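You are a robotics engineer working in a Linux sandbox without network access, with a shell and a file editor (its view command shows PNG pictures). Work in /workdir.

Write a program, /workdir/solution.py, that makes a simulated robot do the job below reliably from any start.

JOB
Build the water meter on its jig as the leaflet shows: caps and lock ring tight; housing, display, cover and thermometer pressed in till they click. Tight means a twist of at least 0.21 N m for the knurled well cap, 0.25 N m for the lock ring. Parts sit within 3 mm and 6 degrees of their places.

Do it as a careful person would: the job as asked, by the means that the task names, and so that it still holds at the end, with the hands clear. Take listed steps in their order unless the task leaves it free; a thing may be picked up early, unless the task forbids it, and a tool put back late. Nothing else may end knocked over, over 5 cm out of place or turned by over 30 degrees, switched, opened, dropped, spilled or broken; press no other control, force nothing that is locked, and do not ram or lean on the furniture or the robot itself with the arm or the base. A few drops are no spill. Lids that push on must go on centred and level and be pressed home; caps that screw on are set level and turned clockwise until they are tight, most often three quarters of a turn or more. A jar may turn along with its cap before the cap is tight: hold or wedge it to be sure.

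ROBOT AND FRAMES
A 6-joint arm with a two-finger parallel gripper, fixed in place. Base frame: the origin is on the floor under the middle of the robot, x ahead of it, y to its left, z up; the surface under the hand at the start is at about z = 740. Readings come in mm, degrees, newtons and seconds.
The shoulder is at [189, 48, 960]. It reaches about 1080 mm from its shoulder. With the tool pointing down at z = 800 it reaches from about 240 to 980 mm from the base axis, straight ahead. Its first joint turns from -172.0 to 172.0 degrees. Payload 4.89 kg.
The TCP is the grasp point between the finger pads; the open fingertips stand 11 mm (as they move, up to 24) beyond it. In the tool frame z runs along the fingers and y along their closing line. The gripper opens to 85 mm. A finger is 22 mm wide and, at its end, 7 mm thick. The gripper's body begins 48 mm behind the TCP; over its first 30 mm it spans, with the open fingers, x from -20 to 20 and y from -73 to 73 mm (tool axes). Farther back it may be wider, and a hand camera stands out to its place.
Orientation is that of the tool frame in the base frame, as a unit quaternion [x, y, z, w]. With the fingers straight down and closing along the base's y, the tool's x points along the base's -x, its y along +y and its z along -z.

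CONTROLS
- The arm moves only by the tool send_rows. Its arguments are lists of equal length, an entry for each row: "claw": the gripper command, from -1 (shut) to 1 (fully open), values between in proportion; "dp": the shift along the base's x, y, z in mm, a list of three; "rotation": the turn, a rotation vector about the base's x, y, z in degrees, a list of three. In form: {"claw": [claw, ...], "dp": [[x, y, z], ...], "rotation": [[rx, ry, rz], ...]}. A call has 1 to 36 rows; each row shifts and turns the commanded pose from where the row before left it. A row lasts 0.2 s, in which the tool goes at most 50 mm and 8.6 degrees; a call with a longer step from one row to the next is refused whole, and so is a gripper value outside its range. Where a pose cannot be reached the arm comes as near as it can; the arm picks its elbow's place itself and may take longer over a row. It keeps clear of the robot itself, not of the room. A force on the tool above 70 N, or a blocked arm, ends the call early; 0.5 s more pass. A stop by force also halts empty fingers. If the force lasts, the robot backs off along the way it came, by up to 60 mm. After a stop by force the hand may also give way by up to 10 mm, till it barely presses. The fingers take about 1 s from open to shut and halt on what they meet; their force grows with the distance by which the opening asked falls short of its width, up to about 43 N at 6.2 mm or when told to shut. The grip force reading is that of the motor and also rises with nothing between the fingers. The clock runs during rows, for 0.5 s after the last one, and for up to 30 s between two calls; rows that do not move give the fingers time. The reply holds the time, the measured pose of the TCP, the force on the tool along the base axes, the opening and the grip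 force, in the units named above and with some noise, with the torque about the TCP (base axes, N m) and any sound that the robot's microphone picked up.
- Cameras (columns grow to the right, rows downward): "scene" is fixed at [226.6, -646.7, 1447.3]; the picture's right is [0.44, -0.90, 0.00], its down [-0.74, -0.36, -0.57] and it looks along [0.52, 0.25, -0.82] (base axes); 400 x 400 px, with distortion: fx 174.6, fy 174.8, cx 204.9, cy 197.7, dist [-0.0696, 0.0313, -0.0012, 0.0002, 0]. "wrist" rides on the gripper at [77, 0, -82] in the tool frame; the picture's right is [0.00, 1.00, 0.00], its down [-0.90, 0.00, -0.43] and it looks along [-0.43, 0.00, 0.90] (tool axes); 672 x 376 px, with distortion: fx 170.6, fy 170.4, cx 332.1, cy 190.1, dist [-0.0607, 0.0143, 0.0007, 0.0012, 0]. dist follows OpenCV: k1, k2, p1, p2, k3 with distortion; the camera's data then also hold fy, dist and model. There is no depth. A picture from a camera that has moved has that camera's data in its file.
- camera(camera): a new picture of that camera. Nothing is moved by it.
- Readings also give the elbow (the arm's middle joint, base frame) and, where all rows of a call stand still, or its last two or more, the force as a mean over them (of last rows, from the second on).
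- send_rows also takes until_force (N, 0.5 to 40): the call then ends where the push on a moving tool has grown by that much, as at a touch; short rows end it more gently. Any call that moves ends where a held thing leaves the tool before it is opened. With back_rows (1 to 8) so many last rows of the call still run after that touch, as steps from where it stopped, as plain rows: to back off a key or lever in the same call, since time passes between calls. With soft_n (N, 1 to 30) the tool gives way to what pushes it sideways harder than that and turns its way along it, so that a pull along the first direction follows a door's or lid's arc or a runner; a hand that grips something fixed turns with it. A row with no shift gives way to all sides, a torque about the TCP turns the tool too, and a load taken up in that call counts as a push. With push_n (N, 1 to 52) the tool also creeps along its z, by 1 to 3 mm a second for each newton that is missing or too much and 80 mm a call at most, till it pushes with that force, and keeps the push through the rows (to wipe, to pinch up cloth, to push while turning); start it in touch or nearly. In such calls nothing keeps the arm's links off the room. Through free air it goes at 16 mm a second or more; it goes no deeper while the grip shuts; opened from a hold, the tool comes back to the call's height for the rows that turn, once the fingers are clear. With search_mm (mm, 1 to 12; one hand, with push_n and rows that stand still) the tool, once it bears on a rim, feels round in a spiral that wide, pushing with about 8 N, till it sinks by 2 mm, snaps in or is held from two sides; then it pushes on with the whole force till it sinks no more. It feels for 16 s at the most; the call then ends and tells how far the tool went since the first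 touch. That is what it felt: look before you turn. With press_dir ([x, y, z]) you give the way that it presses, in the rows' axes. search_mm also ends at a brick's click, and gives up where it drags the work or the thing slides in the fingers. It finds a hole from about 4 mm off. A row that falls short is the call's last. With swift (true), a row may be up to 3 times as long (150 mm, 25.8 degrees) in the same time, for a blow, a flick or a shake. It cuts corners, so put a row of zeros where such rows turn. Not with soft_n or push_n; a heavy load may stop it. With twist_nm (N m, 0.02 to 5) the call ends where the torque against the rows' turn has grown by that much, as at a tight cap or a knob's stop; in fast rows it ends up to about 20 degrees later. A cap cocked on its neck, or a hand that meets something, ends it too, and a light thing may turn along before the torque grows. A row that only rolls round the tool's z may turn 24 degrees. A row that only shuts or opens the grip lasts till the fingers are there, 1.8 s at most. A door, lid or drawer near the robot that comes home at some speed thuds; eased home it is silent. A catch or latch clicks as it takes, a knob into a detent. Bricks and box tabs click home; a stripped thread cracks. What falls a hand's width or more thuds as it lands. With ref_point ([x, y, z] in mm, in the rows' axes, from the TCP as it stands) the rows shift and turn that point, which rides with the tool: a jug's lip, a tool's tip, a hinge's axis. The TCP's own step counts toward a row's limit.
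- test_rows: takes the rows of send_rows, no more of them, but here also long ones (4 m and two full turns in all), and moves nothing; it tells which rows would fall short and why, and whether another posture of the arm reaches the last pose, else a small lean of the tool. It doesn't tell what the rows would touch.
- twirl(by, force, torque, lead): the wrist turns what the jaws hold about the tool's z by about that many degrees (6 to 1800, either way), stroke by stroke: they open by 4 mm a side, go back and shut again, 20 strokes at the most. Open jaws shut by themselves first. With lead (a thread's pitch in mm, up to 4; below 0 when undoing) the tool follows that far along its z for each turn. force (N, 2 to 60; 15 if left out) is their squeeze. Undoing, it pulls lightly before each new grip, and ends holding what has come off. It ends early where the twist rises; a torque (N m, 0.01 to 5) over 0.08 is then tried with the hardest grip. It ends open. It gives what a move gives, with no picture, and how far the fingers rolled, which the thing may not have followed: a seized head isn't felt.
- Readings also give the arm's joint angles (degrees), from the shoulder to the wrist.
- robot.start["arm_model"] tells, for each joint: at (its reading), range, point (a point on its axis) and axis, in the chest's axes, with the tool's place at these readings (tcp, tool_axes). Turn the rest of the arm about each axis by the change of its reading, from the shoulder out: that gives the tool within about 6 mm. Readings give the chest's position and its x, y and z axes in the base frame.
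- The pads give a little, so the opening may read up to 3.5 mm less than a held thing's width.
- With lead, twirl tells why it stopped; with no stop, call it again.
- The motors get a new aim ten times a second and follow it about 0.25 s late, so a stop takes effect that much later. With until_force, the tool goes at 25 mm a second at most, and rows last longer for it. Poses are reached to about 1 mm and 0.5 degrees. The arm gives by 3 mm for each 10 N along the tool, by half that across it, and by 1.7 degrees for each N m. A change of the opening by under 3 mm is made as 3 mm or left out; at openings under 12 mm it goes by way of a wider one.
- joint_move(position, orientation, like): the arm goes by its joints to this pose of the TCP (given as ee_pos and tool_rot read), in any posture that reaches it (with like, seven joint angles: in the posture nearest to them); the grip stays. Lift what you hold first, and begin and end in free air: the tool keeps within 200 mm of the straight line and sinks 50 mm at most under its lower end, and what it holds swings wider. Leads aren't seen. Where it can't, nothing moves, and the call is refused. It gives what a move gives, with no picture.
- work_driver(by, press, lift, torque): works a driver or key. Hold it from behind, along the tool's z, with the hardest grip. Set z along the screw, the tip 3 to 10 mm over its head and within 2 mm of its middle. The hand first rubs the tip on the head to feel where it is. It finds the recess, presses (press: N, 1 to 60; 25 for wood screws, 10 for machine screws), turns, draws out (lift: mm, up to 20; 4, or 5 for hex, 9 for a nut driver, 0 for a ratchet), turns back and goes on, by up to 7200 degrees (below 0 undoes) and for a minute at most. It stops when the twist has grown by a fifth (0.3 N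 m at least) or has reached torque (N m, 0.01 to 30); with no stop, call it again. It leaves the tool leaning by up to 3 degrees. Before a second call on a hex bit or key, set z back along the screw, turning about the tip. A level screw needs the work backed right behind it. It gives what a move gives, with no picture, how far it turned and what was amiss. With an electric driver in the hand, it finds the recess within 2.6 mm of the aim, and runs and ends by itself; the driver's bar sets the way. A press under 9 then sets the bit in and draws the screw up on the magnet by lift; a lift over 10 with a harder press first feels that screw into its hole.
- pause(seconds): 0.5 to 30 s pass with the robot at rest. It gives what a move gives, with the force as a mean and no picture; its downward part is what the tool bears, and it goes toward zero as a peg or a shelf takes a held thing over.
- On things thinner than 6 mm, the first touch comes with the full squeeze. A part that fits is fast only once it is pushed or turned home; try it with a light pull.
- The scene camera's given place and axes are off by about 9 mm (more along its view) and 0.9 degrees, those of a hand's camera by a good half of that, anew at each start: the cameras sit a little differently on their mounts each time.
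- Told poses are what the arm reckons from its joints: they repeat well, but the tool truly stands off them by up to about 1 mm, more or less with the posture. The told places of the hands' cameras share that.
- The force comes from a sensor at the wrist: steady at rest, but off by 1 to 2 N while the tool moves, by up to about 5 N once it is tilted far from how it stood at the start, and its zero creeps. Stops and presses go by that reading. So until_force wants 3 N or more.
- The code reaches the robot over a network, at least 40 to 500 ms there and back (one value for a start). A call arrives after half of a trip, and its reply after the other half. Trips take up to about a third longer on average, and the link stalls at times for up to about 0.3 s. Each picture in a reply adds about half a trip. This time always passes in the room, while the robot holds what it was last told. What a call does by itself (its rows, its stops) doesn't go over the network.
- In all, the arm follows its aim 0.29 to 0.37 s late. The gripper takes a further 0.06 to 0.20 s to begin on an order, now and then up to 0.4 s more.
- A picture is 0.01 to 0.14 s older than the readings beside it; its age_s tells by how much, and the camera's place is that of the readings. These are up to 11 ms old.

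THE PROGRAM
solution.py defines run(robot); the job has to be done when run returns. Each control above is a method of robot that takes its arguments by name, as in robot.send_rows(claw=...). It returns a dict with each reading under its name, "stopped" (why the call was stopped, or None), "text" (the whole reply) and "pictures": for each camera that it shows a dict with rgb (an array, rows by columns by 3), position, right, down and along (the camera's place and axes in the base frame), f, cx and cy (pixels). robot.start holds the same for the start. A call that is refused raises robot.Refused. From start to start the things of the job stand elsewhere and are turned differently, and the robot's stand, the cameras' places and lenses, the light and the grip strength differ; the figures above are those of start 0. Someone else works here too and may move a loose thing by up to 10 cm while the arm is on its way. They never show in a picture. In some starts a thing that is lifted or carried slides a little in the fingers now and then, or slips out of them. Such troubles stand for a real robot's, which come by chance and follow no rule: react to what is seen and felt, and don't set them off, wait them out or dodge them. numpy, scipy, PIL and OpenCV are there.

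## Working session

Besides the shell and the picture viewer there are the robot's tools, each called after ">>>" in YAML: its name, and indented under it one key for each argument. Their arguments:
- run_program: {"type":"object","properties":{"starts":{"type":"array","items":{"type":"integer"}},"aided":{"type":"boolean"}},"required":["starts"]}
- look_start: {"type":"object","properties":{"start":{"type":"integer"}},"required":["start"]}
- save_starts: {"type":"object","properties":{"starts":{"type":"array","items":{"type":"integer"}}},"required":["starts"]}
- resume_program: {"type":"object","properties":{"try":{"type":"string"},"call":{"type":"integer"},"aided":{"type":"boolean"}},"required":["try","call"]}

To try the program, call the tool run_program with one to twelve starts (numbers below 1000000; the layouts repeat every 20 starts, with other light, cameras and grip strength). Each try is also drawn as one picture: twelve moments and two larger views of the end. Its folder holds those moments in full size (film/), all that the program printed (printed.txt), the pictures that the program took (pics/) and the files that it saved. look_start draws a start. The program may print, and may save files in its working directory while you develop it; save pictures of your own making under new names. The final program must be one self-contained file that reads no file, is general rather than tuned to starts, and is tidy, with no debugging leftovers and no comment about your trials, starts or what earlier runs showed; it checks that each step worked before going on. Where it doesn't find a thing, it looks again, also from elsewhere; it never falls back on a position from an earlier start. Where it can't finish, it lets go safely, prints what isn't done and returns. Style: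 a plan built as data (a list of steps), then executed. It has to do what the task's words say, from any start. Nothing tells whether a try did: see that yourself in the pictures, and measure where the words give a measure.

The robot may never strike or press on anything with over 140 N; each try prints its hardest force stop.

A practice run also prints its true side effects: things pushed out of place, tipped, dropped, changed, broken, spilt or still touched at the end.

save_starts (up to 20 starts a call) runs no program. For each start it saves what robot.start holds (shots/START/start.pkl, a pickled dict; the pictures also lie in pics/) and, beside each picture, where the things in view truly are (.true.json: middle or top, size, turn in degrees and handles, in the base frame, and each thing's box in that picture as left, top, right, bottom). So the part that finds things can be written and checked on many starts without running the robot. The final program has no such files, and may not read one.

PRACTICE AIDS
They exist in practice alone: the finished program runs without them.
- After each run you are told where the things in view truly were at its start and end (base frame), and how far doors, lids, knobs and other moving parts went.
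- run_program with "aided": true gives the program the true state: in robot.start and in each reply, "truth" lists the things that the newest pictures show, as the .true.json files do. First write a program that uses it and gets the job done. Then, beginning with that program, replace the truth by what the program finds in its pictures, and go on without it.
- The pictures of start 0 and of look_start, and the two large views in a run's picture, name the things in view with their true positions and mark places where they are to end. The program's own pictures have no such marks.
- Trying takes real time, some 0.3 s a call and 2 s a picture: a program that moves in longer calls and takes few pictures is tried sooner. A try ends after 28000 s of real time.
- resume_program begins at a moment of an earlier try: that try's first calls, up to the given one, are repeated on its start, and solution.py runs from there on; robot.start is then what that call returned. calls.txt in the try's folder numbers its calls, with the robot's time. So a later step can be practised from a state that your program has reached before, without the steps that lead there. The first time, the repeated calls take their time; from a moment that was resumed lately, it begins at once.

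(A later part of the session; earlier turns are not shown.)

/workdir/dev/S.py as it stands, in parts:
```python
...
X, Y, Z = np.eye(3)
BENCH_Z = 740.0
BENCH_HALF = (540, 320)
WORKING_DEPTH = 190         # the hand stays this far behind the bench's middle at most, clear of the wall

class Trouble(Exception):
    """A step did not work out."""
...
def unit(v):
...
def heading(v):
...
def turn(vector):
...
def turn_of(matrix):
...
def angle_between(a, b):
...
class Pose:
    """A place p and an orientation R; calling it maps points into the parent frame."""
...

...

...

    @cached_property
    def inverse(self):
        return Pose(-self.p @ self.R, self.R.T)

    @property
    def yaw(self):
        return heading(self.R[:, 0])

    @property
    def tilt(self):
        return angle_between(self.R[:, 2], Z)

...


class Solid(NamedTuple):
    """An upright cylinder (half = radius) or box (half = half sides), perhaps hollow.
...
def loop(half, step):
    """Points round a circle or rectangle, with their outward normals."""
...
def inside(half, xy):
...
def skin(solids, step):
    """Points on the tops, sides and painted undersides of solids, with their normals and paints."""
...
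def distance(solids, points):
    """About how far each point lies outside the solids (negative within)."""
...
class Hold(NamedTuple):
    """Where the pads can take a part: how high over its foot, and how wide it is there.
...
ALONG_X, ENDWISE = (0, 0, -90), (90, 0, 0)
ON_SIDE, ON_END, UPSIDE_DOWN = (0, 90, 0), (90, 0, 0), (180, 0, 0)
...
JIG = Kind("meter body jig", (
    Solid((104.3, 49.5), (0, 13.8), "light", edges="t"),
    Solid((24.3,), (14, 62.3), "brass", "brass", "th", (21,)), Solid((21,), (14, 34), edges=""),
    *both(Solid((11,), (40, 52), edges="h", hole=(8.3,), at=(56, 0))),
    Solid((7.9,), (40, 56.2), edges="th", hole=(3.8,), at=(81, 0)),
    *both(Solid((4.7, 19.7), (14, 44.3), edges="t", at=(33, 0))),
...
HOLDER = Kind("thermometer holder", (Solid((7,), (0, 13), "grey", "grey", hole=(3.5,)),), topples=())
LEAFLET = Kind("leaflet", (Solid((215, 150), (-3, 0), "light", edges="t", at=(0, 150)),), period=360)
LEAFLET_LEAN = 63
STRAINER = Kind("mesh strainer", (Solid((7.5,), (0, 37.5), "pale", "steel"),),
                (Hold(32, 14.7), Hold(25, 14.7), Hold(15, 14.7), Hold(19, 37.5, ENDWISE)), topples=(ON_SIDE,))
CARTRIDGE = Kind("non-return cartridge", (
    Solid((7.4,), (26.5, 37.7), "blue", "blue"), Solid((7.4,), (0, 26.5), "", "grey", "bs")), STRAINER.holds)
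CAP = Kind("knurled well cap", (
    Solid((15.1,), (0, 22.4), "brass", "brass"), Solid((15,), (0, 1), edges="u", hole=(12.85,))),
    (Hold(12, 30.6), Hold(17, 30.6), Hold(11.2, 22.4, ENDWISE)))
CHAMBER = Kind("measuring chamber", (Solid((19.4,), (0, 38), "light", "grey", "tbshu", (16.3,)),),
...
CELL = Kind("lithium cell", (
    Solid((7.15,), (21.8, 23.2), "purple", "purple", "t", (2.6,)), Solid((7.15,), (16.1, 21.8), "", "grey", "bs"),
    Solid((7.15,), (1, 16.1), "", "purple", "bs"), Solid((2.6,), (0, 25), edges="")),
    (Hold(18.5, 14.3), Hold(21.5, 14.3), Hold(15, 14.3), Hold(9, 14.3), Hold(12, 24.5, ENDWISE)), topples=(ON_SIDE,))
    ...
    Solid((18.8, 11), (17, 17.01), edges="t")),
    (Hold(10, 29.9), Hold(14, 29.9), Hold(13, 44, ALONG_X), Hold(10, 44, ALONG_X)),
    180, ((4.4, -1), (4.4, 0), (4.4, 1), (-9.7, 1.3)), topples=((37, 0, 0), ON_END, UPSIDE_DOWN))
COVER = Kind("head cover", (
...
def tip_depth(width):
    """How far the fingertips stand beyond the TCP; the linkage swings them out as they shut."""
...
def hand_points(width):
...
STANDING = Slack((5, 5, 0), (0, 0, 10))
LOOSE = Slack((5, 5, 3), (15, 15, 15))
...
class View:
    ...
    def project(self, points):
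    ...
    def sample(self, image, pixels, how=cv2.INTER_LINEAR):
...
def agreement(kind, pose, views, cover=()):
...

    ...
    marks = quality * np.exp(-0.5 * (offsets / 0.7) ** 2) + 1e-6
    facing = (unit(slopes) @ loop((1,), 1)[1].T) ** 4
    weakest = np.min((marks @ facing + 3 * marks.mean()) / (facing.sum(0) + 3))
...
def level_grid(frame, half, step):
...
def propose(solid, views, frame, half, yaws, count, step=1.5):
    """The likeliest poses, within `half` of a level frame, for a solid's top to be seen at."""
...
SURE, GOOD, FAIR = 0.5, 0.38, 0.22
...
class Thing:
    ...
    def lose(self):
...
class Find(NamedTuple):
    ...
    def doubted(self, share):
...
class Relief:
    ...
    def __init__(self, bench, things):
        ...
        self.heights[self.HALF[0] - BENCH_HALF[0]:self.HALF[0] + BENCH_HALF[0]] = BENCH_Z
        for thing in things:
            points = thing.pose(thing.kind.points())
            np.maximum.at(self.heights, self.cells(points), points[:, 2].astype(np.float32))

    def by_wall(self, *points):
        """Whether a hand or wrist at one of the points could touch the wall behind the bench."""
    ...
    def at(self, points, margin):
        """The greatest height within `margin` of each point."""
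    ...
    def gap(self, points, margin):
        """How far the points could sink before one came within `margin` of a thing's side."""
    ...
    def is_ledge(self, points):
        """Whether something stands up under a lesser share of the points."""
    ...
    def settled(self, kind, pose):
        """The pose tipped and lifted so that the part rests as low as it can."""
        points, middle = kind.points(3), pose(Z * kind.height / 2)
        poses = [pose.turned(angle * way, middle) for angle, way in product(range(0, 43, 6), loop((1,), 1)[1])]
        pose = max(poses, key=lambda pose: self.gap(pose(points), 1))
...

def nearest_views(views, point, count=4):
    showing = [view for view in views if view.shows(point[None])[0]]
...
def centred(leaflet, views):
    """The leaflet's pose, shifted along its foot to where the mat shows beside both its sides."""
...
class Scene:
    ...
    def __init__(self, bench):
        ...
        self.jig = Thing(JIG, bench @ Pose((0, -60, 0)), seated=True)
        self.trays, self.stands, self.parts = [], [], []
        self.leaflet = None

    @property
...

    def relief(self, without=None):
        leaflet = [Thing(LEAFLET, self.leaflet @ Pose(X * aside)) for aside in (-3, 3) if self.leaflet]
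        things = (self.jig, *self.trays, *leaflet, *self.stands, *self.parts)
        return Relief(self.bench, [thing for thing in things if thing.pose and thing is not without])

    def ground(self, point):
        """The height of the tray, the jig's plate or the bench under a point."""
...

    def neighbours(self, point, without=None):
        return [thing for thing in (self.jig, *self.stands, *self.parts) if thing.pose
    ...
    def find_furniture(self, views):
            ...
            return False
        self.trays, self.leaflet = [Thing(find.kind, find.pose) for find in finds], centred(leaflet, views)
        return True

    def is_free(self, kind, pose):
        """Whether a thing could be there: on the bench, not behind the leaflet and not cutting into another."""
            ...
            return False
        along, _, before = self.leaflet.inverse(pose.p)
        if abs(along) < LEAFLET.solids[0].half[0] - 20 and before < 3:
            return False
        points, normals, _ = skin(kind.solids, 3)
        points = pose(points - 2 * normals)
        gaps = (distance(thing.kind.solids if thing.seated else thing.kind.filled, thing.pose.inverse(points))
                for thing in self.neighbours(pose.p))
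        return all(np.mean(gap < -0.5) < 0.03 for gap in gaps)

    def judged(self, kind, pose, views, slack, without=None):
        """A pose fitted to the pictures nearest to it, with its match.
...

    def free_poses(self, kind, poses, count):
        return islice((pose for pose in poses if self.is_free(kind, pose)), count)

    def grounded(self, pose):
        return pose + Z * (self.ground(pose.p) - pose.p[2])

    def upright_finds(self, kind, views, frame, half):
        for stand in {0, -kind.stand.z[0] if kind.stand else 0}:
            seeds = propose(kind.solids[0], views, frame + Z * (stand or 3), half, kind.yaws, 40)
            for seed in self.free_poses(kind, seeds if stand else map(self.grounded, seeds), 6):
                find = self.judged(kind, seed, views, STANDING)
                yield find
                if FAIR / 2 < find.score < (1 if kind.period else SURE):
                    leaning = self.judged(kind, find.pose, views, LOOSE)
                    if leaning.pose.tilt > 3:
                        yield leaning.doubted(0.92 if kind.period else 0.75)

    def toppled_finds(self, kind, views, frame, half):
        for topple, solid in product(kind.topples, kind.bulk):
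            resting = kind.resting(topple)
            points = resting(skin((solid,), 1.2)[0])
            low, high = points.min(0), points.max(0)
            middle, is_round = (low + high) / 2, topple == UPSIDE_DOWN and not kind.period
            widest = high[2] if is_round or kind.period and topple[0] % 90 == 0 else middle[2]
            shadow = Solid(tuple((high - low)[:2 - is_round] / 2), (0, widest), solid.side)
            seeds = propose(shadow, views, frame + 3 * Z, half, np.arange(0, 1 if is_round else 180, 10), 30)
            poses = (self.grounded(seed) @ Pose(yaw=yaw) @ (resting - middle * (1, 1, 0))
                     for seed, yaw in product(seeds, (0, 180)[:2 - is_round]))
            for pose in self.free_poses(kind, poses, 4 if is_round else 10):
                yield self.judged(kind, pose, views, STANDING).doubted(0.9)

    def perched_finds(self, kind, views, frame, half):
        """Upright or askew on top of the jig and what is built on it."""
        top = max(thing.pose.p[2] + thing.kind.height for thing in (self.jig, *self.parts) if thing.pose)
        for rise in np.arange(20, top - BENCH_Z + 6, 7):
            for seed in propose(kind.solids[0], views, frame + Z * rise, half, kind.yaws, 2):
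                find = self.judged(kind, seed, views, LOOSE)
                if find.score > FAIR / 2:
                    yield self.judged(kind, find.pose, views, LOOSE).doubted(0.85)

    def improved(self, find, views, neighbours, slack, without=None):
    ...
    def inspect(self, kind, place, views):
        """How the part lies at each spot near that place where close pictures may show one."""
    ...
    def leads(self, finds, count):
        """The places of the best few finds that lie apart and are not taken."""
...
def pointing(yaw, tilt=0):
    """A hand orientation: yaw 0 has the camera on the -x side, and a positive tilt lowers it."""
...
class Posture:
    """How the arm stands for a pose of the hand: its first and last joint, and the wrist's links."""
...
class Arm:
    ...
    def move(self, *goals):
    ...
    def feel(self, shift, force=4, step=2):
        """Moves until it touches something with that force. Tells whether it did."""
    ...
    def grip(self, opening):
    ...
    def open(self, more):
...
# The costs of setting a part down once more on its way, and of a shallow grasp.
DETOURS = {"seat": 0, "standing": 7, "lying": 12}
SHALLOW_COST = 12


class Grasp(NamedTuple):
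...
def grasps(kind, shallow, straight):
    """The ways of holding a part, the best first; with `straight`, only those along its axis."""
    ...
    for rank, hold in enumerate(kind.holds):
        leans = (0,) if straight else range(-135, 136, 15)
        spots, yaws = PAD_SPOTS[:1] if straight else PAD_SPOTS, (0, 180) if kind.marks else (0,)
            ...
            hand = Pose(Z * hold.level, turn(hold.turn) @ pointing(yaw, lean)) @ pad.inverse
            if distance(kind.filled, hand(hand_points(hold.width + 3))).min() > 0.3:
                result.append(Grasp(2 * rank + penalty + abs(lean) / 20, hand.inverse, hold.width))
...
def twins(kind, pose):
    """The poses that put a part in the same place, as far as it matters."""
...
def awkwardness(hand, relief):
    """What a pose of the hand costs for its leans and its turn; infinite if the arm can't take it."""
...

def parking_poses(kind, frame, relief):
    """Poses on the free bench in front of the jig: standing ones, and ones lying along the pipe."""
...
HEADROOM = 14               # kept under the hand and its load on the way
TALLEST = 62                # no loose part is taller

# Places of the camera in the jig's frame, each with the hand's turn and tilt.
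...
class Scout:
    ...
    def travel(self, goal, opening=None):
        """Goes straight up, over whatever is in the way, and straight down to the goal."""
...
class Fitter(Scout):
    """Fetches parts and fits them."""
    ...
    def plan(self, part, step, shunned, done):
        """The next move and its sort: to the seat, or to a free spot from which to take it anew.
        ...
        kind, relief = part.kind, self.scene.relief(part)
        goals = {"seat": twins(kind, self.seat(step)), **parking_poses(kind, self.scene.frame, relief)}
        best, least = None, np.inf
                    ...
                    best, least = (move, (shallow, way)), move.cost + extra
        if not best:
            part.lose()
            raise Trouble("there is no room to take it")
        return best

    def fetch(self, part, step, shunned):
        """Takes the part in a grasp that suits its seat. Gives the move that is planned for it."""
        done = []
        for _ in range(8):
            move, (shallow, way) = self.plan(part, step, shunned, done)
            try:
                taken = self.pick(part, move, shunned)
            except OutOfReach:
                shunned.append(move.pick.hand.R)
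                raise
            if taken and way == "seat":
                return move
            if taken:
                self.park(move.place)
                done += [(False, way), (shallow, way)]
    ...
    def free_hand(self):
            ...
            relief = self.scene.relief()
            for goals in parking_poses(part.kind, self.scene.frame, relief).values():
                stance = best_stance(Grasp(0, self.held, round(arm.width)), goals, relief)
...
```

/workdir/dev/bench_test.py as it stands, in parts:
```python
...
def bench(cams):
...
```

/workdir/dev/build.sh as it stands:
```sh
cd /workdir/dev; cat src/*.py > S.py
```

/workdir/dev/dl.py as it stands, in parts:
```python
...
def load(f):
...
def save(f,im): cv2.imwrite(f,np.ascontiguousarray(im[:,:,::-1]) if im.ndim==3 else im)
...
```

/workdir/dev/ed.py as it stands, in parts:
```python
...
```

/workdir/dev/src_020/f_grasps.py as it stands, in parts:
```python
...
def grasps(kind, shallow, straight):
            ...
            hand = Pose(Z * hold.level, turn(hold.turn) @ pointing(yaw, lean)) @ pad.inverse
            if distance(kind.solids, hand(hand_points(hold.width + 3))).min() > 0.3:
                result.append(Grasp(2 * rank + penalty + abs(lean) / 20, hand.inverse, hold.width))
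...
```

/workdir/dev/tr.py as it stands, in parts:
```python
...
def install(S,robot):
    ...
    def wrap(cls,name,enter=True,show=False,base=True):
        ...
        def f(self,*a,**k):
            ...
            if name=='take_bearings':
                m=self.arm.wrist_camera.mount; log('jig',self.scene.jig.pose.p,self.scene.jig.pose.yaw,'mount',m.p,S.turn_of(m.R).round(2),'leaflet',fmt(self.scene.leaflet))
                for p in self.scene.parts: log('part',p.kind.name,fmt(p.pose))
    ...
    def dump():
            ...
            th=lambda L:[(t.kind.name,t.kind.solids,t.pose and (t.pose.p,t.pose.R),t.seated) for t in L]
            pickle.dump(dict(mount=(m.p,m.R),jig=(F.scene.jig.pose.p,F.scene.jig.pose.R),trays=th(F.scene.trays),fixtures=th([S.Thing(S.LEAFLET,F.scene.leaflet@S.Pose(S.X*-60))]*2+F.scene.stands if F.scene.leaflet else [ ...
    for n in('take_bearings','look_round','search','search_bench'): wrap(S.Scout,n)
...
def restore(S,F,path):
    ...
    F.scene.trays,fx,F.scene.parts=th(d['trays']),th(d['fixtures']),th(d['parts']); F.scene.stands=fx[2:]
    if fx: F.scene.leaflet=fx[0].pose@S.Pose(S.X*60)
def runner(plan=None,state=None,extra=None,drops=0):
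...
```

```bash
cd /workdir/dev; python3 - <<'E'
from ed import *
sub('b_','Solid((215, 150)','Solid((217, 150)')
sub('d_','''        for thing in things:
            points = thing.pose(thing.kind.points())
''','''        for kind, pose in things:
            points = pose(kind.points())
''')
sub('d_','''def nearest_views(''','''relief_of = lru_cache(maxsize=2)(Relief)


def nearest_views(''')
between('d_','    def relief(self, without=None):','    def ground(','''    def relief(self, without=None):
        things = (self.jig, self.leaflet, *self.trays, *self.stands, *self.parts)
        return relief_of(self.bench, tuple((thing.kind, thing.pose) for thing in things
                                           if thing.pose and thing is not without))

''')
sub('d_','''        self.trays, self.stands, self.parts = [], [], []
        self.leaflet = None
''','''        self.leaflet = Thing(LEAFLET)
        self.trays, self.stands, self.parts = [], [], []
''')
sub('d_','''        self.trays, self.leaflet = [Thing(find.kind, find.pose) for find in finds], centred(leaflet, views)
''','''        self.trays, self.leaflet.pose = [Thing(find.kind, find.pose) for find in finds], centred(leaflet, views)
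''')
sub('d_','self.leaflet.inverse(pose.p)','self.leaflet.pose.inverse(pose.p)')
between('d_','    def free_poses(','    def perched_finds','''    def free_poses(self, kind, poses, count):
        return islice((pose for pose in poses if self.is_free(kind, pose)), count)

    def trials(self, kind, poses, views, count):
        """Finds from the first few poses that are free, and from the first that would lean on something."""
        for pose in self.free_poses(kind, poses, count):
            yield self.judged(kind, pose, views, STANDING)
        relief = self.relief()
        rests = (relief.settled(kind, pose) for pose in poses[:12] if relief.is_ledge(pose(kind.points(3))))
        for pose in self.free_poses(kind, rests, count // 2):
            if pose.p[2] < BENCH_Z + TALLEST:
                yield self.judged(kind, pose, views, LOOSE).doubted(0.85)

    def grounded(self, pose):
        return pose + Z * (self.ground(pose.p) - pose.p[2])

    def upright_finds(self, kind, views, frame, half):
        for stand in {0, -kind.stand.z[0] if kind.stand else 0}:
            seeds = propose(kind.solids[0], views, frame + Z * (stand or 3), half, kind.yaws, 40)
            for find in self.trials(kind, seeds if stand else list(map(self.grounded, seeds)), views, 6):
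                yield find
                if FAIR / 2 < find.score < (1 if kind.period else SURE):
                    leaning = self.judged(kind, find.pose, views, LOOSE)
                    if leaning.pose.tilt > 3:
                        yield leaning.doubted(0.92 if kind.period and find.pose.tilt < 1 else 0.75)

    def toppled_finds(self, kind, views, frame, half):
        for topple, solid in product(kind.topples, kind.bulk):
            resting = kind.resting(topple)
            points = resting(skin((solid,), 1.2)[0])
            low, high = points.min(0), points.max(0)
            middle, is_round = (low + high) / 2, topple == UPSIDE_DOWN and not kind.period
            widest = high[2] if is_round or kind.period and topple[0] % 90 == 0 else middle[2]
            shadow = Solid(tuple((high - low)[:2 - is_round] / 2), (0, widest), solid.side)
            seeds = propose(shadow, views, frame + 3 * Z, half, np.arange(0, 1 if is_round else 180, 10), 30)
            poses = [self.grounded(seed) @ Pose(yaw=yaw) @ (resting - middle * (1, 1, 0))
                     for seed, yaw in product(seeds, (0, 180)[:2 - is_round])]
            yield from (find.doubted(0.9) for find in self.trials(kind, poses, views, 4 if is_round else 10))

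''')
sub('g_','TALLEST = 62                # no loose part is taller\n','')
sub('a_','''WORKING_DEPTH''','''TALLEST = 62                # no loose part is taller
WORKING_DEPTH''')
E
sed -i 's/fixtures=th(\[S.Thing(S.LEAFLET,F.scene.leaflet@S.Pose(S.X\*-60))\]\*2+F.scene.stands if F.scene.leaflet else \[\])/fixtures=th([S.Thing(S.LEAFLET,F.scene.leaflet.pose@S.Pose(S.X*-60))]*2+F.scene.stands if F.scene.leaflet.pose else [])/; s/if fx: F.scene.leaflet=fx/if fx: F.scene.leaflet.pose=fx/; s/fmt(self.scene.leaflet)/fmt(self.scene.leaflet.pose)/' tr.py; sh build.sh
for a in "175 249" "179 337" "173 81" "176 70" "166 70" "164 44" "168 55" "170 582" "171 168"; do set -- $a; echo -n "$1: "; python3 - <<E
import pickle
m=pickle.load(open('/workdir/runs/020_start$1/meta.pkl','rb'))['meta']
print([e['n'] for e in m if e['n']>$2 and e['tag'].endswith('look_round')][::3][:9])
E
done
```

```text
175: [251, 303]
179: [339, 345, 351, 357, 390, 397, 406, 433, 441]
173: [83, 89, 123, 129, 136, 162, 168, 174, 182]
176: [72, 78, 84, 90, 122, 130, 136, 163, 171]
166: [72, 78, 112, 118, 125, 131, 137, 143, 178]
164: [46, 53, 62, 69, 102, 110, 116, 144, 151]
168: [57, 64, 72, 78, 111, 119, 127, 133, 141]
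170: [585, 591, 597, 603, 610, 617, 653, 659, 665]
171: [170, 176, 182, 188, 194, 228, 254, 260, 266]
```

```bash
cd /workdir/dev; cat > t50.py <<'E'
"""offline recovery of drops: t50.py [what] start:KIND:call ...   what: l(eads) i(nspect) p(lan) c(rops)"""
from rv import *
import time,types
np.set_printoptions(precision=0,suppress=True)
def case(a,run=20):
    a=a.split(':')
    if len(a)==4: run=int(a.pop(0))
    s,name,n=a; n=int(n); k=getattr(S,name); t=Try(run,s)
    st=sorted(glob.glob(t.d+'/state_*.pkl')); i=max(i for i,f in enumerate(st) if int(f[-8:-4])<=n); sc=t.scene(i)
    V0=[t.view(m) for m,e in t.meta.items() if e['tag'].strip()=='take_bearings'][:14]; sc.leaflet.pose=centred(sc.leaflet.pose,V0)
    loose=[p for p in sc.parts if p.kind is k and not p.seated]; step=[x for x in PLAN if x.kind is k][-len(loose)]
    part=max(loose,key=lambda p:bool(p.pose)); part.pose=None
    end=min([int(f[-8:-4]) for f in st if int(f[-8:-4])>n]+[n+120,])
    T=[x for m,e in t.meta.items() if n<m<min(end,n+60) for x in e['truth'] if x['name']==k.name and all(np.linalg.norm(p.middle-x['centre'])>12 for p in sc.parts if p.kind is k and p.pose)]
    true=T[0] if T else None
    ns=[m for m,e in t.meta.items() if n<m<end and e['tag'].endswith('look_round')]; G=[ns[j:j+3] for j in range(0,len(ns)-2,3)]
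    sweep=[m for m,e in t.meta.items() if n<m<end and e['tag'].endswith('search_bench')][:13]
    aim=lambda g:np.array(json.load(open(t.files[g[1]][:-3]+'json'))['position'])+sc.frame.R@np.array([0,65,0])
    return types.SimpleNamespace(t=t,sc=sc,k=k,part=part,step=step,true=true,G=G,sweep=sweep,aim=aim,s=s)
def planner(c):
    F=Fitter.__new__(Fitter); F.scene=c.sc; F.load=None; return F
def show(m): 
    h=lambda s:f'lean{angle_between(s.hand.R[:,2],-Z):.0f} +{s.opening-m.grasp.width:.0f}'
    return f'c{m.cost:.1f} g{m.grasp.cost:.1f} w{m.grasp.width} [{h(m.pick)}]->[{h(m.place)}]'
if __name__=='__main__':
  what=sys.argv[1]; ims=[]
  for a in sys.argv[2:]:
    c=case(a); sc,k,t=c.sc,c.k,c.t; C=np.array(c.true['centre']); t0=time.time()
    print(a,'true',sc.frame.inverse(C),c.true['tilt'],end=' ')
    if 'l' in what:
        for name,ns,frame,half in (('near',c.G[0],Pose((*c.aim(c.G[0])[:2],BENCH_Z),sc.frame.R),(130,130)),('sweep',c.sweep,sc.bench,BENCH_HALF)):
            if not ns: continue
            V=[t.view(m) for m in ns]; H=[*(sc.upright_finds(k,V,frame,half) if k.stands else ()),*sc.toppled_finds(k,V,frame,half)]
            print('|',name,[round(np.linalg.norm((p-C)[:2])) for p in sc.leads(H,3)],end=' ')
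    if 'i' in what:
        g=min(c.G,key=lambda g:np.linalg.norm((c.aim(g)-C)[:2])); V=[t.view(m) for m in g]; off=np.linalg.norm((c.aim(g)-C)[:2])
        F=sc.inspect(k,c.aim(g) if off<35 else C,V)
        print(f'| #{g[0]} off{off:.0f}',*[f'| {f.score:.2f} e{np.linalg.norm(f.middle-C):.0f} t{f.pose.tilt:.0f}' for f in F[:3]],end=' ')
        if F and 'c' in what: ims+=[label(crop(v,C,110,110/200,[(k,F[0].pose)],up=Z),f'{c.s} {g[0]}') for v in V]
        if F and 'p' in what:
            c.part.pose=F[0].pose; pickle.dump((F[0].pose.p,F[0].pose.R),open(f'/tmp/pose_{a}.pkl','wb'))
    elif 'p' in what: c.part.pose=Pose(*pickle.load(open(f'/tmp/pose_{a}.pkl','rb')))
    if c.part.pose:
        try: m,way=planner(c).plan(c.part,c.step,[],[]); print('| plan',show(m),way,end=' ')
        except Trouble as e: print('|',e,end=' ')
    print(f'{time.time()-t0:.0f}s',flush=True)
  if ims: dl.save('a.png',dl.grid(ims,6))
E
(python3 t50.py lip 175:SEAL:249 179:BELL:337 173:CARTRIDGE:81 176:CARTRIDGE:70 161:CAP:165 162:CAP:141 > o1.txt 2>&1 &  python3 t50.py lip 166:CARTRIDGE:70 164:STRAINER:44 168:STRAINER:55 170:DISPLAY:582 171:CAP:168 > o2.txt 2>&1; wait); cat o1.txt o2.txt
```

```text
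175:SEAL:249 true [-89.9 -54.8  12. ] 24 | near [1] | sweep [1] | #251 off106 | 0.44 e2 t25 | 0.01 e37 t0 | plan c5.7 g2.3 w49.6 [lean25 +14]->[lean0 +14] (False, 'standing') 5s
179:BELL:337 true [-105.2  -48.3   24. ] 23 | near [16, 185, 10] | sweep [255, 6, 509] | #345 off4 | 0.39 e0 t23 | 0.12 e49 t0 | 0.10 e76 t3 | plan c2.3 g0.0 w26.9 [lean23 +14]->[lean0 +10] (False, 'seat') 40s
173:CARTRIDGE:81 true [-143.2   35.9   11. ] 90 | near [14] | sweep [336, 568, 16] | #89 off10 | 0.16 e11 t90 | 0.08 e28 t90 | 0.07 e23 t180 | plan c9.8 g6.5 w14.7 [lean15 +14]->[lean0 +14] (True, 'lying') 21s
176:CARTRIDGE:70 true [-8.1 -3.8 53. ] 0 | near [182, 112, 193] | sweep [473, 178, 321] | #78 off59 | 0.40 e1 t2 | 0.10 e52 t90 | 0.09 e67 t90 | plan c11.4 g3.0 w14.7 [lean16 +5]->[lean15 +14] (False, 'seat') 21s
161:CAP:165 true [-135.5 -194.3   11. ] 180 | near [1] | sweep [1] | #184 off2 | 0.66 e1 t180 | 0.11 e60 t101 | 0.04 e44 t0 | plan c16.0 g8.3 w30.6 [lean60 +14]->[lean30 +14] (False, 'lying') 13s
162:CAP:141 true [-139.5 -135.3   22. ] 180 | near [7] | sweep [1] | #245 off0 | 0.53 e1 t177 | 0.04 e31 t27 | 0.02 e26 t0 | plan c15.1 g6.8 w30.6 [lean45 +14]->[lean45 +14] (False, 'lying') 14s
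166:CARTRIDGE:70 true [-183.6  -70.5   11. ] 90 | near [358, 282, 344] | sweep [1, 387] | #112 off1 | 0.42 e1 t90 | 0.09 e29 t111 | 0.08 e23 t180 | there is no room to take it 28s
164:STRAINER:44 true [-151.2  130.2    8. ] 90 | near [51, 101, 185] | sweep [589, 619, 447] | #62 off6 | 0.37 e4 t87 | 0.24 e27 t90 | 0.21 e40 t3 | there is no room to take it 13s
168:STRAINER:55 true [-157.1  165.7    7. ] 90 | near [2, 121, 139] | sweep [613, 676, 513] | #64 off1 | 0.33 e1 t90 | 0.18 e17 t14 | 0.17 e36 t0 | there is no room to take it 14s
170:DISPLAY:582 true [ 64.4 -37.8  22. ] 180 | near [1, 131, 129] | sweep [150, 2, 343] | #591 off1 | 0.64 e1 t180 | 0.28 e37 t180 | 0.26 e17 t180 | there is no room to take it 43s
171:CAP:168 true [-119.4  -51.7   11. ] 180 | near [1] | sweep [1] | #228 off0 | 0.61 e1 t180 | 0.03 e52 t98 | 0.03 e26 t14 | there is no room to take it 20s
```

```bash
cd /workdir/dev; python3 - <<'E'
from ed import *
sub('f_','leans = (0,) if straight else range(-135, 136, 15)','leans = (0,) if straight else range(-165, 181, 15)')
sub('f_','DETOURS = {"seat": 0, "standing": 7, "lying": 12}','DETOURS = {"seat": 0, "standing": 7, "lying": 12, "aside": 24}')
between('f_','def parking_poses(','','''def parking_poses(kind, pose, frame, relief):
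    """Poses on the free bench in front of the jig: standing, lying along the pipe, or just as in `pose`."""
    spots = level_grid(frame @ Pose((0, -140, 0)), (80, 50), 10).reshape(-1, 3)
    crowding = sum(relief.at(spots, margin) - BENCH_Z for margin in (20, 35, 50, 65))
    spot = Pose(spots[np.argmin(crowding + np.linalg.norm(spots - spots.mean(0), axis=1) / 20)], frame.R)
    yaws = range(-90, 91, 30) if kind.marks else range(0, 360, 15)
    standing = [spot @ Pose(yaw=yaw) for yaw in yaws if kind.stands]
    rests = [kind.resting(sign * np.array(topple)) for topple in kind.topples if topple != UPSIDE_DOWN
             for sign in ((1, -1) if kind.marks else (1,))]
    lying = [twin for rest, yaw in product(rests, (-20, 0, 20, 160, 180, 200))
             for twin in twins(kind, spot @ Pose(yaw=yaw - heading(rest.R[:, 2])) @ rest)]
    aside = [twin for yaw in range(0, 360, 45)
             for twin in twins(kind, spot @ Pose(yaw=yaw) @ kind.resting(turn_of(pose.R)))]
    return {"standing": standing, "lying": lying, "aside": aside}
''')
sub('g_','**parking_poses(kind, self.scene.frame, relief)}','**parking_poses(kind, part.pose, self.scene.frame, relief)}')
sub('g_','parking_poses(part.kind, self.scene.frame, relief)','parking_poses(part.kind, arm.pose @ self.held, self.scene.frame, relief)')
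sub('b_','(Hold(12, 30.6), Hold(17, 30.6), Hold(11.2, 22.4, ENDWISE)))','(Hold(12, 30.6), Hold(17, 30.6), Hold(11.2, 22.4, ENDWISE), Hold(4, 30.6)))')
sub('b_','Hold(10, 44, ALONG_X)),\n','Hold(10, 44, ALONG_X), Hold(2, 11)),\n')
E
sh build.sh; python3 t50.py p 166:CARTRIDGE:70 164:STRAINER:44 168:STRAINER:55 170:DISPLAY:582 171:CAP:168 161:CAP:165
```

```text
166:CARTRIDGE:70 true [-183.6  -70.5   11. ] 90 | there is no room to take it 12s
164:STRAINER:44 true [-151.2  130.2    8. ] 90 | there is no room to take it 6s
168:STRAINER:55 true [-157.1  165.7    7. ] 90 | there is no room to take it 8s
170:DISPLAY:582 true [ 64.4 -37.8  22. ] 180 | plan c18.5 g9.1 w29.9 [lean45 +7]->[lean45 +14] (False, 'aside') 4s
171:CAP:168 true [-119.4  -51.7   11. ] 180 | plan c12.3 g9.0 w30.6 [lean0 +7]->[lean0 +14] (False, 'aside') 12s
161:CAP:165 true [-135.5 -194.3   11. ] 180 | plan c14.7 g7.5 w30.6 [lean30 +14]->[lean60 +14] (False, 'lying') 5s
```

```bash
cd /workdir/dev; cat > t51.py <<'E'
from t50 import *
ims=[]
for a in sys.argv[1:]:
    c=case(a); sc,k=c.sc,c.k; P=Pose(*pickle.load(open(f'/tmp/pose_{a}.pkl','rb'))); R=sc.relief(); M=P(Z*k.height/2)
    G=level_grid(Pose(M,sc.frame.R),(70,70),.4)[::-1]; h=R.at(G,0)-BENCH_Z; im=cv2.applyColorMap(np.uint8(np.clip(h*4,0,255)),cv2.COLORMAP_JET)[:,:,::-1].copy()
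    px=lambda p:np.int32((sc.frame.R.T@(p-M).T).T[:,:2]*(2.5,-2.5)+175)
    for u in px(P(k.points())): cv2.circle(im,tuple(map(int,u)),0,(255,255,255))
    rows=[]
    for sh in (0,1):
      for g in grasps(k,bool(sh),False):
        for p in twins(k,P):
            hand=p@g.held.inverse
            if angle_between(hand.R[:,2],-Z)>66 or abs(hand.R[2,1])>.45: continue
            rows.append((round(min(R.gap(hand(hand_points(w)),1) for w in (g.width+2.5,g.width)),1),round(awkwardness(hand,R),1),sh,g.width,round(g.cost,1),round(angle_between(hand.R[:,2],-Z)),round(Posture(hand).stretch),round(Posture(hand).roll),R.by_wall(hand.p,*Posture(hand).joints),round(R.gap(Posture(hand).joints,50))))
    rows.sort(key=lambda r:-r[0]); print(a,sc.bench.inverse(M),len(rows)); [print('  ',*r) for r in rows[:3]+[r for r in rows if r[1]<99][:2]]
    ims.append(im)
dl.save('a.png',dl.grid(ims,4))
E
python3 t51.py 166:CARTRIDGE:70 164:STRAINER:44 168:STRAINER:55
```

```text
166:CARTRIDGE:70 [-182.9 -130.7   11.4] 1026
   -12.9 0.4 1 37.5 8.3 15 609 19 False 211
   -15.8 0.4 0 37.5 8.3 15 608 19 False 208
   -17.3 3.6 1 14.7 7.5 21 486 60 False 247
   -12.9 0.4 1 37.5 8.3 15 609 19 False 211
   -15.8 0.4 0 37.5 8.3 15 608 19 False 208
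164:STRAINER:44 [-151.3   71.7    4. ] 1026
   -17.8 inf 1 37.5 8.3 45 811 100 False 134
   -28.5 inf 1 37.5 6.0 45 809 99 False 138
   -29.3 2.8 1 37.5 8.3 30 795 94 False 169
   -29.3 2.8 1 37.5 8.3 30 795 94 False 169
   -30.3 1.6 1 37.5 8.3 15 783 89 False 188
168:STRAINER:55 [-156.4  105.4    7.5] 1026
   4.6 inf 1 14.7 5.3 30 914 151 True 53
   4.0 inf 1 14.7 4.5 45 978 157 True -2
   3.5 inf 1 14.7 3.8 60 1038 16 True 146
   -8.5 1.7 1 37.5 8.3 30 722 57 False 153
   -9.5 0.6 1 37.5 8.3 15 743 56 False 184
```

View /workdir/dev/a.png

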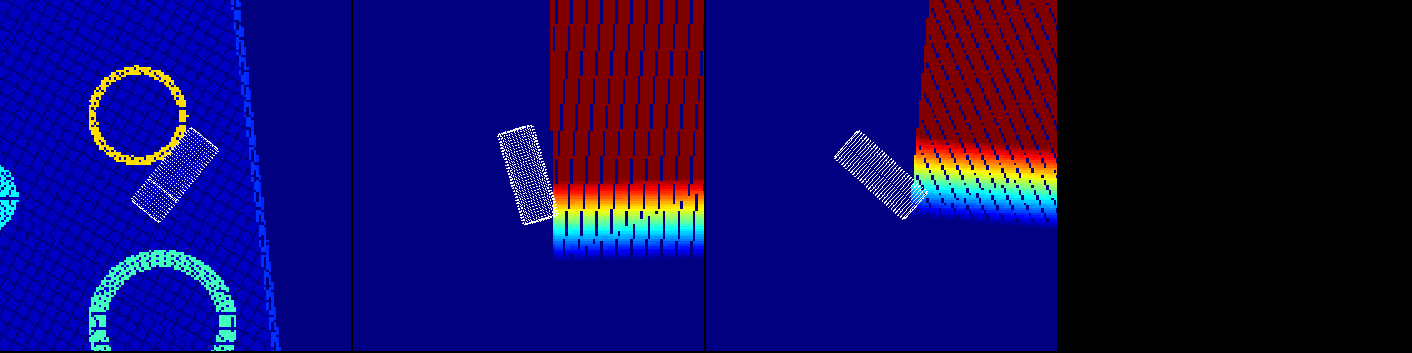

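```bash
cd /workdir/dev; cat > t52.py <<'E'
from t50 import *
ims=[]
c=case('166:CARTRIDGE:70'); P=Pose(*pickle.load(open('/tmp/pose_166:CARTRIDGE:70.pkl','rb')))
for m in (112,114,116):
    m=min(x for x in c.t.meta if x>=m); v=c.t.view(m); ims.append(label(crop(v,P(Z*19),60,60/240,[(CARTRIDGE,P)][:m==112],up=Z),str(m)))
    e=unit((P.inverse(v.pose.p)-Z*19)*(1,1,0))*7.4
    print(m,[f'{z}:{v.sample(v.rgb,v.project(P(e+Z*z)[None])).mean():.2f}' for z in range(0,30,1)][3:16])
c=case('173:CARTRIDGE:81')
for m in c.G[1][:2]: ims.append(label(crop(c.t.view(m),c.true['centre'],60,60/240,[],up=Z),str(m)))
print(c.true); dl.save('a.png',dl.grid(ims,5))
E
python3 t52.py
```

```text
112 ['3:0.71', '4:0.65', '5:0.59', '6:0.53', '7:0.51', '8:0.45', '9:0.30', '10:0.12', '11:0.14', '12:0.32', '13:0.47', '14:0.51', '15:0.52']
114 ['3:0.85', '4:0.85', '5:0.85', '6:0.85', '7:0.85', '8:0.76', '9:0.50', '10:0.22', '11:0.29', '12:0.61', '13:0.81', '14:0.84', '15:0.84']
116 ['3:0.83', '4:0.84', '5:0.84', '6:0.84', '7:0.84', '8:0.84', '9:0.73', '10:0.37', '11:0.15', '12:0.37', '13:0.72', '14:0.81', '15:0.80']
{'name': 'non-return cartridge', 'centre': [794.0, -260.0, 751.0], 'size': [15.0, 15.0, 38.0], 'yaw': -120.0, 'tilt': 90, 'foot_top_z': [743.0, 760.0]}
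```

View /workdir/dev/a.png

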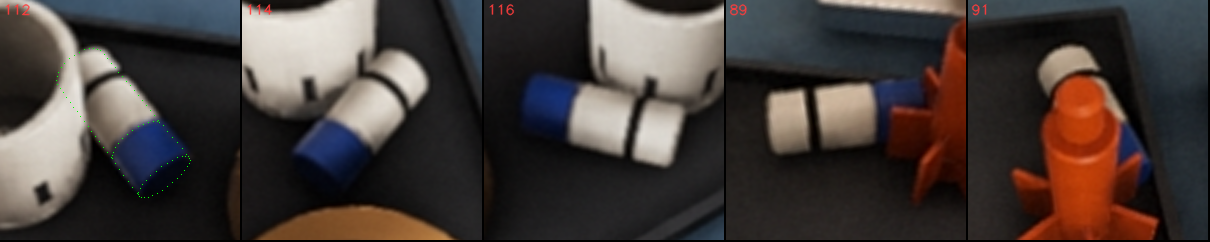

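```bash
cd /workdir/dev; python3 - <<'E'
from ed import *
sub('b_','''"", "grey", "bs")), STRAINER.holds)''','''"", "grey", "bs"),
    Solid((7.7,), (9.2, 11.8), "", "dark", "tb")), STRAINER.holds)''')
sub('b_','''    @cached_property
    def filled(self):
        return [solid._replace(hole=()) for solid in self.solids]
''','''    @cached_property
    def filled(self):
        """Its solids without their holes, and without those that only stand for vanes or pins."""
        return [solid._replace(hole=()) for solid in self.solids if solid.edges]

    @cached_property
    def core(self):
        """Points a little under its surface."""
        points, normals, _ = skin(self.solids, 3)
        return points - 2 * normals
''')
sub('f_','distance(kind.filled, hand(','distance(kind.solids, hand(')
sub('d_','''        points, normals, _ = skin(kind.solids, 3)
        points = pose(points - 2 * normals)
        gaps = (distance(thing.kind.solids if thing.seated else thing.kind.filled, thing.pose.inverse(points))
                for thing in self.neighbours(pose.p))
''','''        gaps = (distance(other.kind.solids if other.seated else other.kind.filled, other.pose.inverse(pose(kind.core)))
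                for other in self.neighbours(pose.p))
''')
sub('d_','for angle, way in product(range(0, 43, 6), loop((1,), 1)[1])]','for angle, way in product(range(0, 43, 6), COMPASS)]')
sub('c_','(unit(slopes) @ loop((1,), 1)[1].T)','(unit(slopes) @ COMPASS.T)')
sub('a_','''BENCH_Z =''','''COMPASS = np.array([(np.cos(a), np.sin(a), 0) for a in np.radians(range(0, 360, 30))])
BENCH_Z =''')
sub('f_','''SHALLOW_COST = 12
''','''SHALLOW_COST = 12
SHOVE = 40                  # how far a part is pushed if there is no room to take it
''')
sub('f_','''def parking_poses(''','''def best_shove(kind, pose, relief, bare):
    """Where the shut fingers can come down beside a part, and the shift that pushes it into the open.

    `relief` holds the part and `bare` does not. Gives nothing if the part is boxed in.
    """
    core, middle, fingers = pose(kind.core), pose(Z * kind.height / 2), hand_points(0)
    leans = [0 * Z, *(angle * way for angle, way in product((20, 40), COMPASS[::2]))]
    best, least = None, np.inf
    for way in COMPASS:
        shifts = np.outer(np.linspace(0, SHOVE, 5)[1:], way)
        if any(np.mean(bare.at(core + shift, 0) > core[:, 2]) > 0.03 for shift in shifts):
            continue
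        crowding = sum(bare.at(core + shifts[-1], margin).mean() - BENCH_Z for margin in (9, 20)) / 4
        for yaw, lean, back in product(range(0, 360, 30), leans, (13, 17, 23)):
            hand = Pose(R=turn(lean) @ pointing(yaw))
            hand += middle + way * (np.min((core - middle) @ way) - back) - hand(Z * tip_depth(0))
            hand += Z * (core[:, 2].min() + 1 - hand(fingers)[:, 2].min())
            cost = crowding + back / 8 + awkwardness(hand, relief)
            if cost < least and relief.gap(hand(fingers), 2) > 0.6 and all(
                    bare.gap(hand(fingers) + shift, 2) > 0.6 for shift in shifts):
                best, least = (hand, shifts[-1]), cost
    return best


def parking_poses(''')
sub('g_','''        if not best:
            part.lose()
            raise Trouble("there is no room to take it")
        return best
''','''        if not best:
            self.shove(part)
            raise Trouble("there was no room to take it")
        return best

    def shove(self, part):
        """Pushes a part gently toward the open, if that can be done. It has to be looked for afterwards."""
        arm = self.arm
        shove = best_shove(part.kind, part.pose, self.scene.relief(), self.scene.relief(part))
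        if shove:
            hand, shift = shove
            self.travel(hand + Z * 30, 0)
            arm.grip(0)
            if not arm.feel(-Z * 30, 5, 4):
                arm.feel(shift, 8, 4)
                part.pose += (arm.pose.p - hand.p) * 0.8
                arm.move(arm.aim - 3 * unit(shift))
        part.lose()
''')
E
sh build.sh; sed -i "s/    F=Fitter.__new__(Fitter); F.scene=c.sc; F.load=None; return F/    F=Fitter.__new__(Fitter); F.scene=c.sc; F.load=None\n    def shove(p):\n        r=best_shove(p.kind,p.pose,c.sc.relief(),c.sc.relief(p))\n        if r:\n            print('| shove',c.sc.frame.inverse(r[0](Z*24)),'lean',round(angle_between(r[0].R[:,2],-Z)),r[1]@c.sc.frame.R,end=' '); p.pose+=r[1]*.8; F.shove=lambda p:0; m,way=F.plan(p,c.step,[],[]); print('then',show(m),way,end=' ')\n    F.shove=shove; return F/" t50.py
(python3 t50.py lip 173:CARTRIDGE:81 176:CARTRIDGE:70 166:CARTRIDGE:70 > o1.txt 2>&1 &  python3 t50.py p 164:STRAINER:44 168:STRAINER:55 > o2.txt 2>&1; wait); cat o1.txt o2.txt
```

```text
173:CARTRIDGE:81 true [-143.2   35.9   11. ] 90 | near [1] | sweep [1] | #89 off10 | 0.48 e1 t90 | 0.20 e17 t90 | 0.08 e19 t180 | plan c14.1 g10.8 w14.7 [lean15 +14]->[lean0 +14] (True, 'lying') 30s
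176:CARTRIDGE:70 true [-8.1 -3.8 53. ] 0 | near [] | sweep [405, 222, 473] | #78 off59 | 0.36 e1 t1 | 0.08 e64 t90 | 0.08 e47 t90 | plan c11.3 g3.0 w14.7 [lean16 +5]->[lean15 +14] (False, 'seat') 23s
166:CARTRIDGE:70 true [-183.6  -70.5   11. ] 90 | near [366, 344] | sweep [1] | #112 off1 | 0.48 e1 t90 | 0.24 e17 t90 | 0.04 e26 t0 | there was no room to take it 46s
164:STRAINER:44 true [-151.2  130.2    8. ] 90 | there was no room to take it 8s
168:STRAINER:55 true [-157.1  165.7    7. ] 90 | shove [-167.1  204.3   10.1] lean 40 [ 10.4 -38.6  -0. ] then c6.2 g6.0 w37.5 [lean0 +14]->[lean0 +14] (False, 'lying') | there was no room to take it 14s
```

```bash
cd /workdir/dev; python3 - <<'E'
from ed import *
sub('f_','''SHOVE = 40                  # how far a part is pushed if there is no room to take it
''','')
between('f_','    for way in COMPASS:\n        shifts','def parking_poses','''    for way, length in product(COMPASS, (40, 20)):
        shifts = np.outer(np.linspace(0, length, 5)[1:], way)
        if any(np.mean(bare.at(core + shift, 0) > core[:, 2]) > 0.03 for shift in shifts):
            continue
        crowding = sum(bare.at(core + shifts[-1], margin).mean() - BENCH_Z for margin in (9, 20)) / 4 - length / 10
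        rear = middle + way * np.min((core - middle) @ way)
        for yaw, lean, back, aside in product(range(0, 360, 30), leans, (12, 16, 22), (0, -5, 5)):
            hand = Pose(R=turn(lean) @ pointing(yaw))
            hand += rear - back * way + aside * np.cross(Z, way) - hand(Z * tip_depth(0))
            hand += Z * (core[:, 2].min() + 1 - hand(fingers)[:, 2].min())
            if relief.gap(hand(fingers), 1) > 0.6:
                cost = crowding + (back + abs(aside)) / 5 + awkwardness(hand, relief)
                if cost < least and all(bare.gap(hand(fingers) + shift, 1) > 0.6 for shift in shifts):
                    best, least = (hand, shifts[-1]), cost
    return best


''')
between('d_','    def ground(self, point):','    def neighbours','''    def ground(self, points):
        """The height of the tray, the jig's plate or the bench under points."""
        floors = [(tray.kind.solids[1], tray.pose) for tray in self.trays] + [(JIG.solids[0], self.jig.pose)]
        return BENCH_Z + sum(floor.z[1] * inside(floor.half, pose.inverse(points)[..., :2]) for floor, pose in floors)

''')
between('d_','        gaps = (distance(other','    def judged','''        core = pose(kind.core)
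        gaps = [distance(other.kind.solids if other.seated else other.kind.filled, other.pose.inverse(core))
                for other in self.neighbours(pose.p)]
        return all(np.mean(gap < -0.5) < 0.03 for gap in (core[:, 2] - self.ground(core), *gaps))

''')
E
sh build.sh; (python3 t50.py p 166:CARTRIDGE:70 168:STRAINER:55 > o1.txt 2>&1 &  python3 t50.py icp 164:STRAINER:44 > o2.txt 2>&1; wait); cat o1.txt o2.txt
```

```text
166:CARTRIDGE:70 true [-183.6  -70.5   11. ] 90 | shove [-210.1  -83.5   10.3] lean 20 [19.3  5.2  0. ] then c31.9 g5.3 w14.7 [lean33 +2]->[lean60 +14] (True, 'standing') | there was no room to take it 39s
168:STRAINER:55 true [-157.1  165.7    7. ] 90 | shove [-169.   192.4    6.9] lean 20 [ 10.4 -38.6  -0. ] then c6.2 g6.0 w37.5 [lean0 +14]->[lean0 +14] (False, 'lying') | there was no room to take it 21s
164:STRAINER:44 true [-151.2  130.2    8. ] 90 | #62 off6 | 0.32 e1 t90 | 0.24 e27 t90 | 0.21 e40 t3 | there was no room to take it 30s
```

```bash
cd /workdir/dev; sed -i 's/(12, 16, 22), (0, -5, 5))/(12, 16, 22), (0, -6, 6, -12, 12))/' src/f_grasps.py; sh build.sh; (python3 t50.py p 166:CARTRIDGE:70 > o1.txt 2>&1 &  python3 t50.py p 164:STRAINER:44 > o2.txt 2>&1; wait); cat o1.txt o2.txt
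```

```text
166:CARTRIDGE:70 true [-183.6  -70.5   11. ] 90 | shove [-209.9  -84.4    6.5] lean 0 [19.3  5.2  0. ] then c31.9 g5.3 w14.7 [lean33 +2]->[lean60 +14] (True, 'standing') | there was no room to take it 41s
164:STRAINER:44 true [-151.2  130.2    8. ] 90 | shove [-153.5   95.4    6.9] lean 20 [-10.4  38.6  -0. ] | there was no room to take it 34s
```

```bash
cd /workdir/dev; cat > t53.py <<'E'
from t50 import *
np.set_printoptions(precision=1)
a='164:STRAINER:44'; c=case(a); sc,kind=c.sc,c.k; pose=c.part.pose=Pose(*pickle.load(open(f'/tmp/pose_{a}.pkl','rb'))); relief=sc.relief(); bare=sc.relief(c.part)
core, middle, fingers = pose(kind.core), pose(Z * kind.height / 2), hand_points(0)
leans = [0 * Z, *(angle * way for angle, way in product((20, 40), COMPASS[::2]))]
print('axis',pose.R[:,2]@sc.frame.R, sc.frame.inverse(middle), middle)
for way in COMPASS:
    shifts = np.outer(np.linspace(0, 40, 5)[1:], way); print(round(heading(way@sc.frame.R)),[round(np.mean(bare.at(core + shift, 0) > core[:, 2]),2) for shift in shifts],end=' ')
    rear = middle + way * np.min((core - middle) @ way); rows=[]
    for yaw, lean, back, aside in product(range(0, 360, 30), leans, (12, 16, 22), (0, -6, 6,-12,12)):
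            hand = Pose(R=turn(lean) @ pointing(yaw))
            hand += rear - back * way + aside * np.cross(Z, way) - hand(Z * tip_depth(0))
            hand += Z * (core[:, 2].min() + 1 - hand(fingers)[:, 2].min())
            if relief.gap(hand(fingers), 1) > 0.6: rows.append((awkwardness(hand,relief),round(Posture(hand).stretch),round(np.linalg.norm(lean)),back,aside,round(abs(hand.R[2,1]),2)))
    print(len(rows),sorted(rows)[:1])
E
python3 t53.py | sed 's/np.float64//g'
```

```text
axis [-0.2  1.  -0. ] [-150.5  131.     7.5] [ 868.  -393.   747.5]
135 [(0.0), (0.0), (0.0), (0.0)] 7 [((6.461607550978201), 692, 40, 22, 12, (0.32))]
165 [(0.0), (0.0), (0.0), (0.0)] 0 []
-165 [(0.0), (0.0), (0.0), (0.0)] 0 []
-135 [(0.0), (0.0), (0.0), (0.0)] 0 []
-105 [(0.0), (0.0), (0.0), (0.0)] 19 [(inf, 764, 40, 12, -12, (0.56))]
-75 [(0.07), (0.1), (0.14), (0.1)] 247 [((0.9319897814923991), 794, 20, 22, -6, (0.0))]
-45 [(0.31), (0.62), (0.58), (0.46)] 623 [((0.6405445654513796), 734, 20, 22, -12, (0.0))]
-15 [(0.45), (0.86), (0.86), (0.82)] 807 [((0.6404159073439915), 713, 20, 22, -12, (0.0))]
15 [(0.5), (0.83), (0.82), (0.86)] 689 [((0.0005874993187028303), 781, 0, 22, -12, (0.0))]
45 [(0.33), (0.75), (0.84), (0.84)] 901 [((0.00036351695014170374), 786, 0, 22, 12, (0.0))]
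75 [(0.07), (0.21), (0.4), (0.55)] 795 [((0.0005615287137914414), 764, 0, 22, 12, (0.0))]
105 [(0.0), (0.0), (0.0), (0.0)] 278 [((0.001238532047542551), 751, 0, 22, 12, (0.0))]
```

```bash
cd /workdir/dev; python3 - <<'E'
from ed import *
between('f_','def best_shove(','def parking_poses','''def shoves(kind, pose, relief):
    """The level shifts by which a part could be pushed, with their costs: best into the open and inward."""
    core, inward = pose(kind.core), unit(relief.frame(Y * -150) - pose.p)
    for way, length in product(COMPASS, (40, 20)):
        grazing = max(np.mean(relief.at(core + way * s, 0) > core[:, 2]) for s in range(10, length + 1, 10))
        crowding = sum(relief.at(core + way * length, margin).mean() - BENCH_Z for margin in (9, 20))
        if grazing < 0.15:
            yield way * length, 30 * grazing + crowding / 8 - length / 10 * (1 + 2 * way @ inward)


def best_shove(kind, pose, relief, bare):
    """Where the shut fingers can come down beside a part, and the shift that then pushes it best.

    `relief` holds the part and `bare` does not. Gives nothing if the part is boxed in.
    """
    core, middle, fingers = pose(kind.core), pose(Z * kind.height / 2), hand_points(0)
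    leans = [0 * Z, *(angle * way for angle, way in product((20, 40), COMPASS[::2]))]
    best, least = None, np.inf
    for shift, cost in sorted(shoves(kind, pose, bare), key=lambda shove: shove[1]):
        way = unit(shift)
        rear = middle + way * np.min((core - middle) @ way)
        for back, aside, lean, yaw in product((12, 16, 22), (0, -6, 6, -12, 12), leans, range(0, 360, 30)):
            total = cost + (back + 2 * abs(aside)) / 5
            if total < least:
                hand = Pose(R=turn(lean) @ pointing(yaw))
                hand += rear - back * way + aside * np.cross(Z, way) - hand(Z * tip_depth(0))
                hand += Z * (core[:, 2].min() + 1 - hand(fingers)[:, 2].min())
                total += awkwardness(hand, relief)
                if total < least and relief.gap(hand(fingers), 1) > 0.6 and all(
                        bare.gap(hand(fingers) + share * shift, 1) > 0.6 for share in (0.25, 0.5, 0.75, 1)):
                    best, least = (hand, shift), total
    return best


''')
E
sh build.sh; (python3 t50.py p 166:CARTRIDGE:70 > o1.txt 2>&1 &  python3 t50.py p 164:STRAINER:44 168:STRAINER:55 > o2.txt 2>&1; wait); cat o1.txt o2.txt
```

```text
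166:CARTRIDGE:70 true [-183.6  -70.5   11. ] 90 | shove [-209.9  -84.4    6.5] lean 0 [38.6 10.3  0. ] then c7.1 g6.0 w37.5 [lean0 +10]->[lean0 +14] (False, 'lying') | there was no room to take it 22s
164:STRAINER:44 true [-151.2  130.2    8. ] 90 | shove [-169.8  156.3    6.9] lean 20 [ 10.4 -38.6   0. ] | there was no room to take it 24s
168:STRAINER:55 true [-157.1  165.7    7. ] 90 | shove [-170.   192.2    6.9] lean 20 [ 10.4 -38.6  -0. ] then c6.2 g6.0 w37.5 [lean0 +14]->[lean0 +14] (False, 'lying') | there was no room to take it 13s
```

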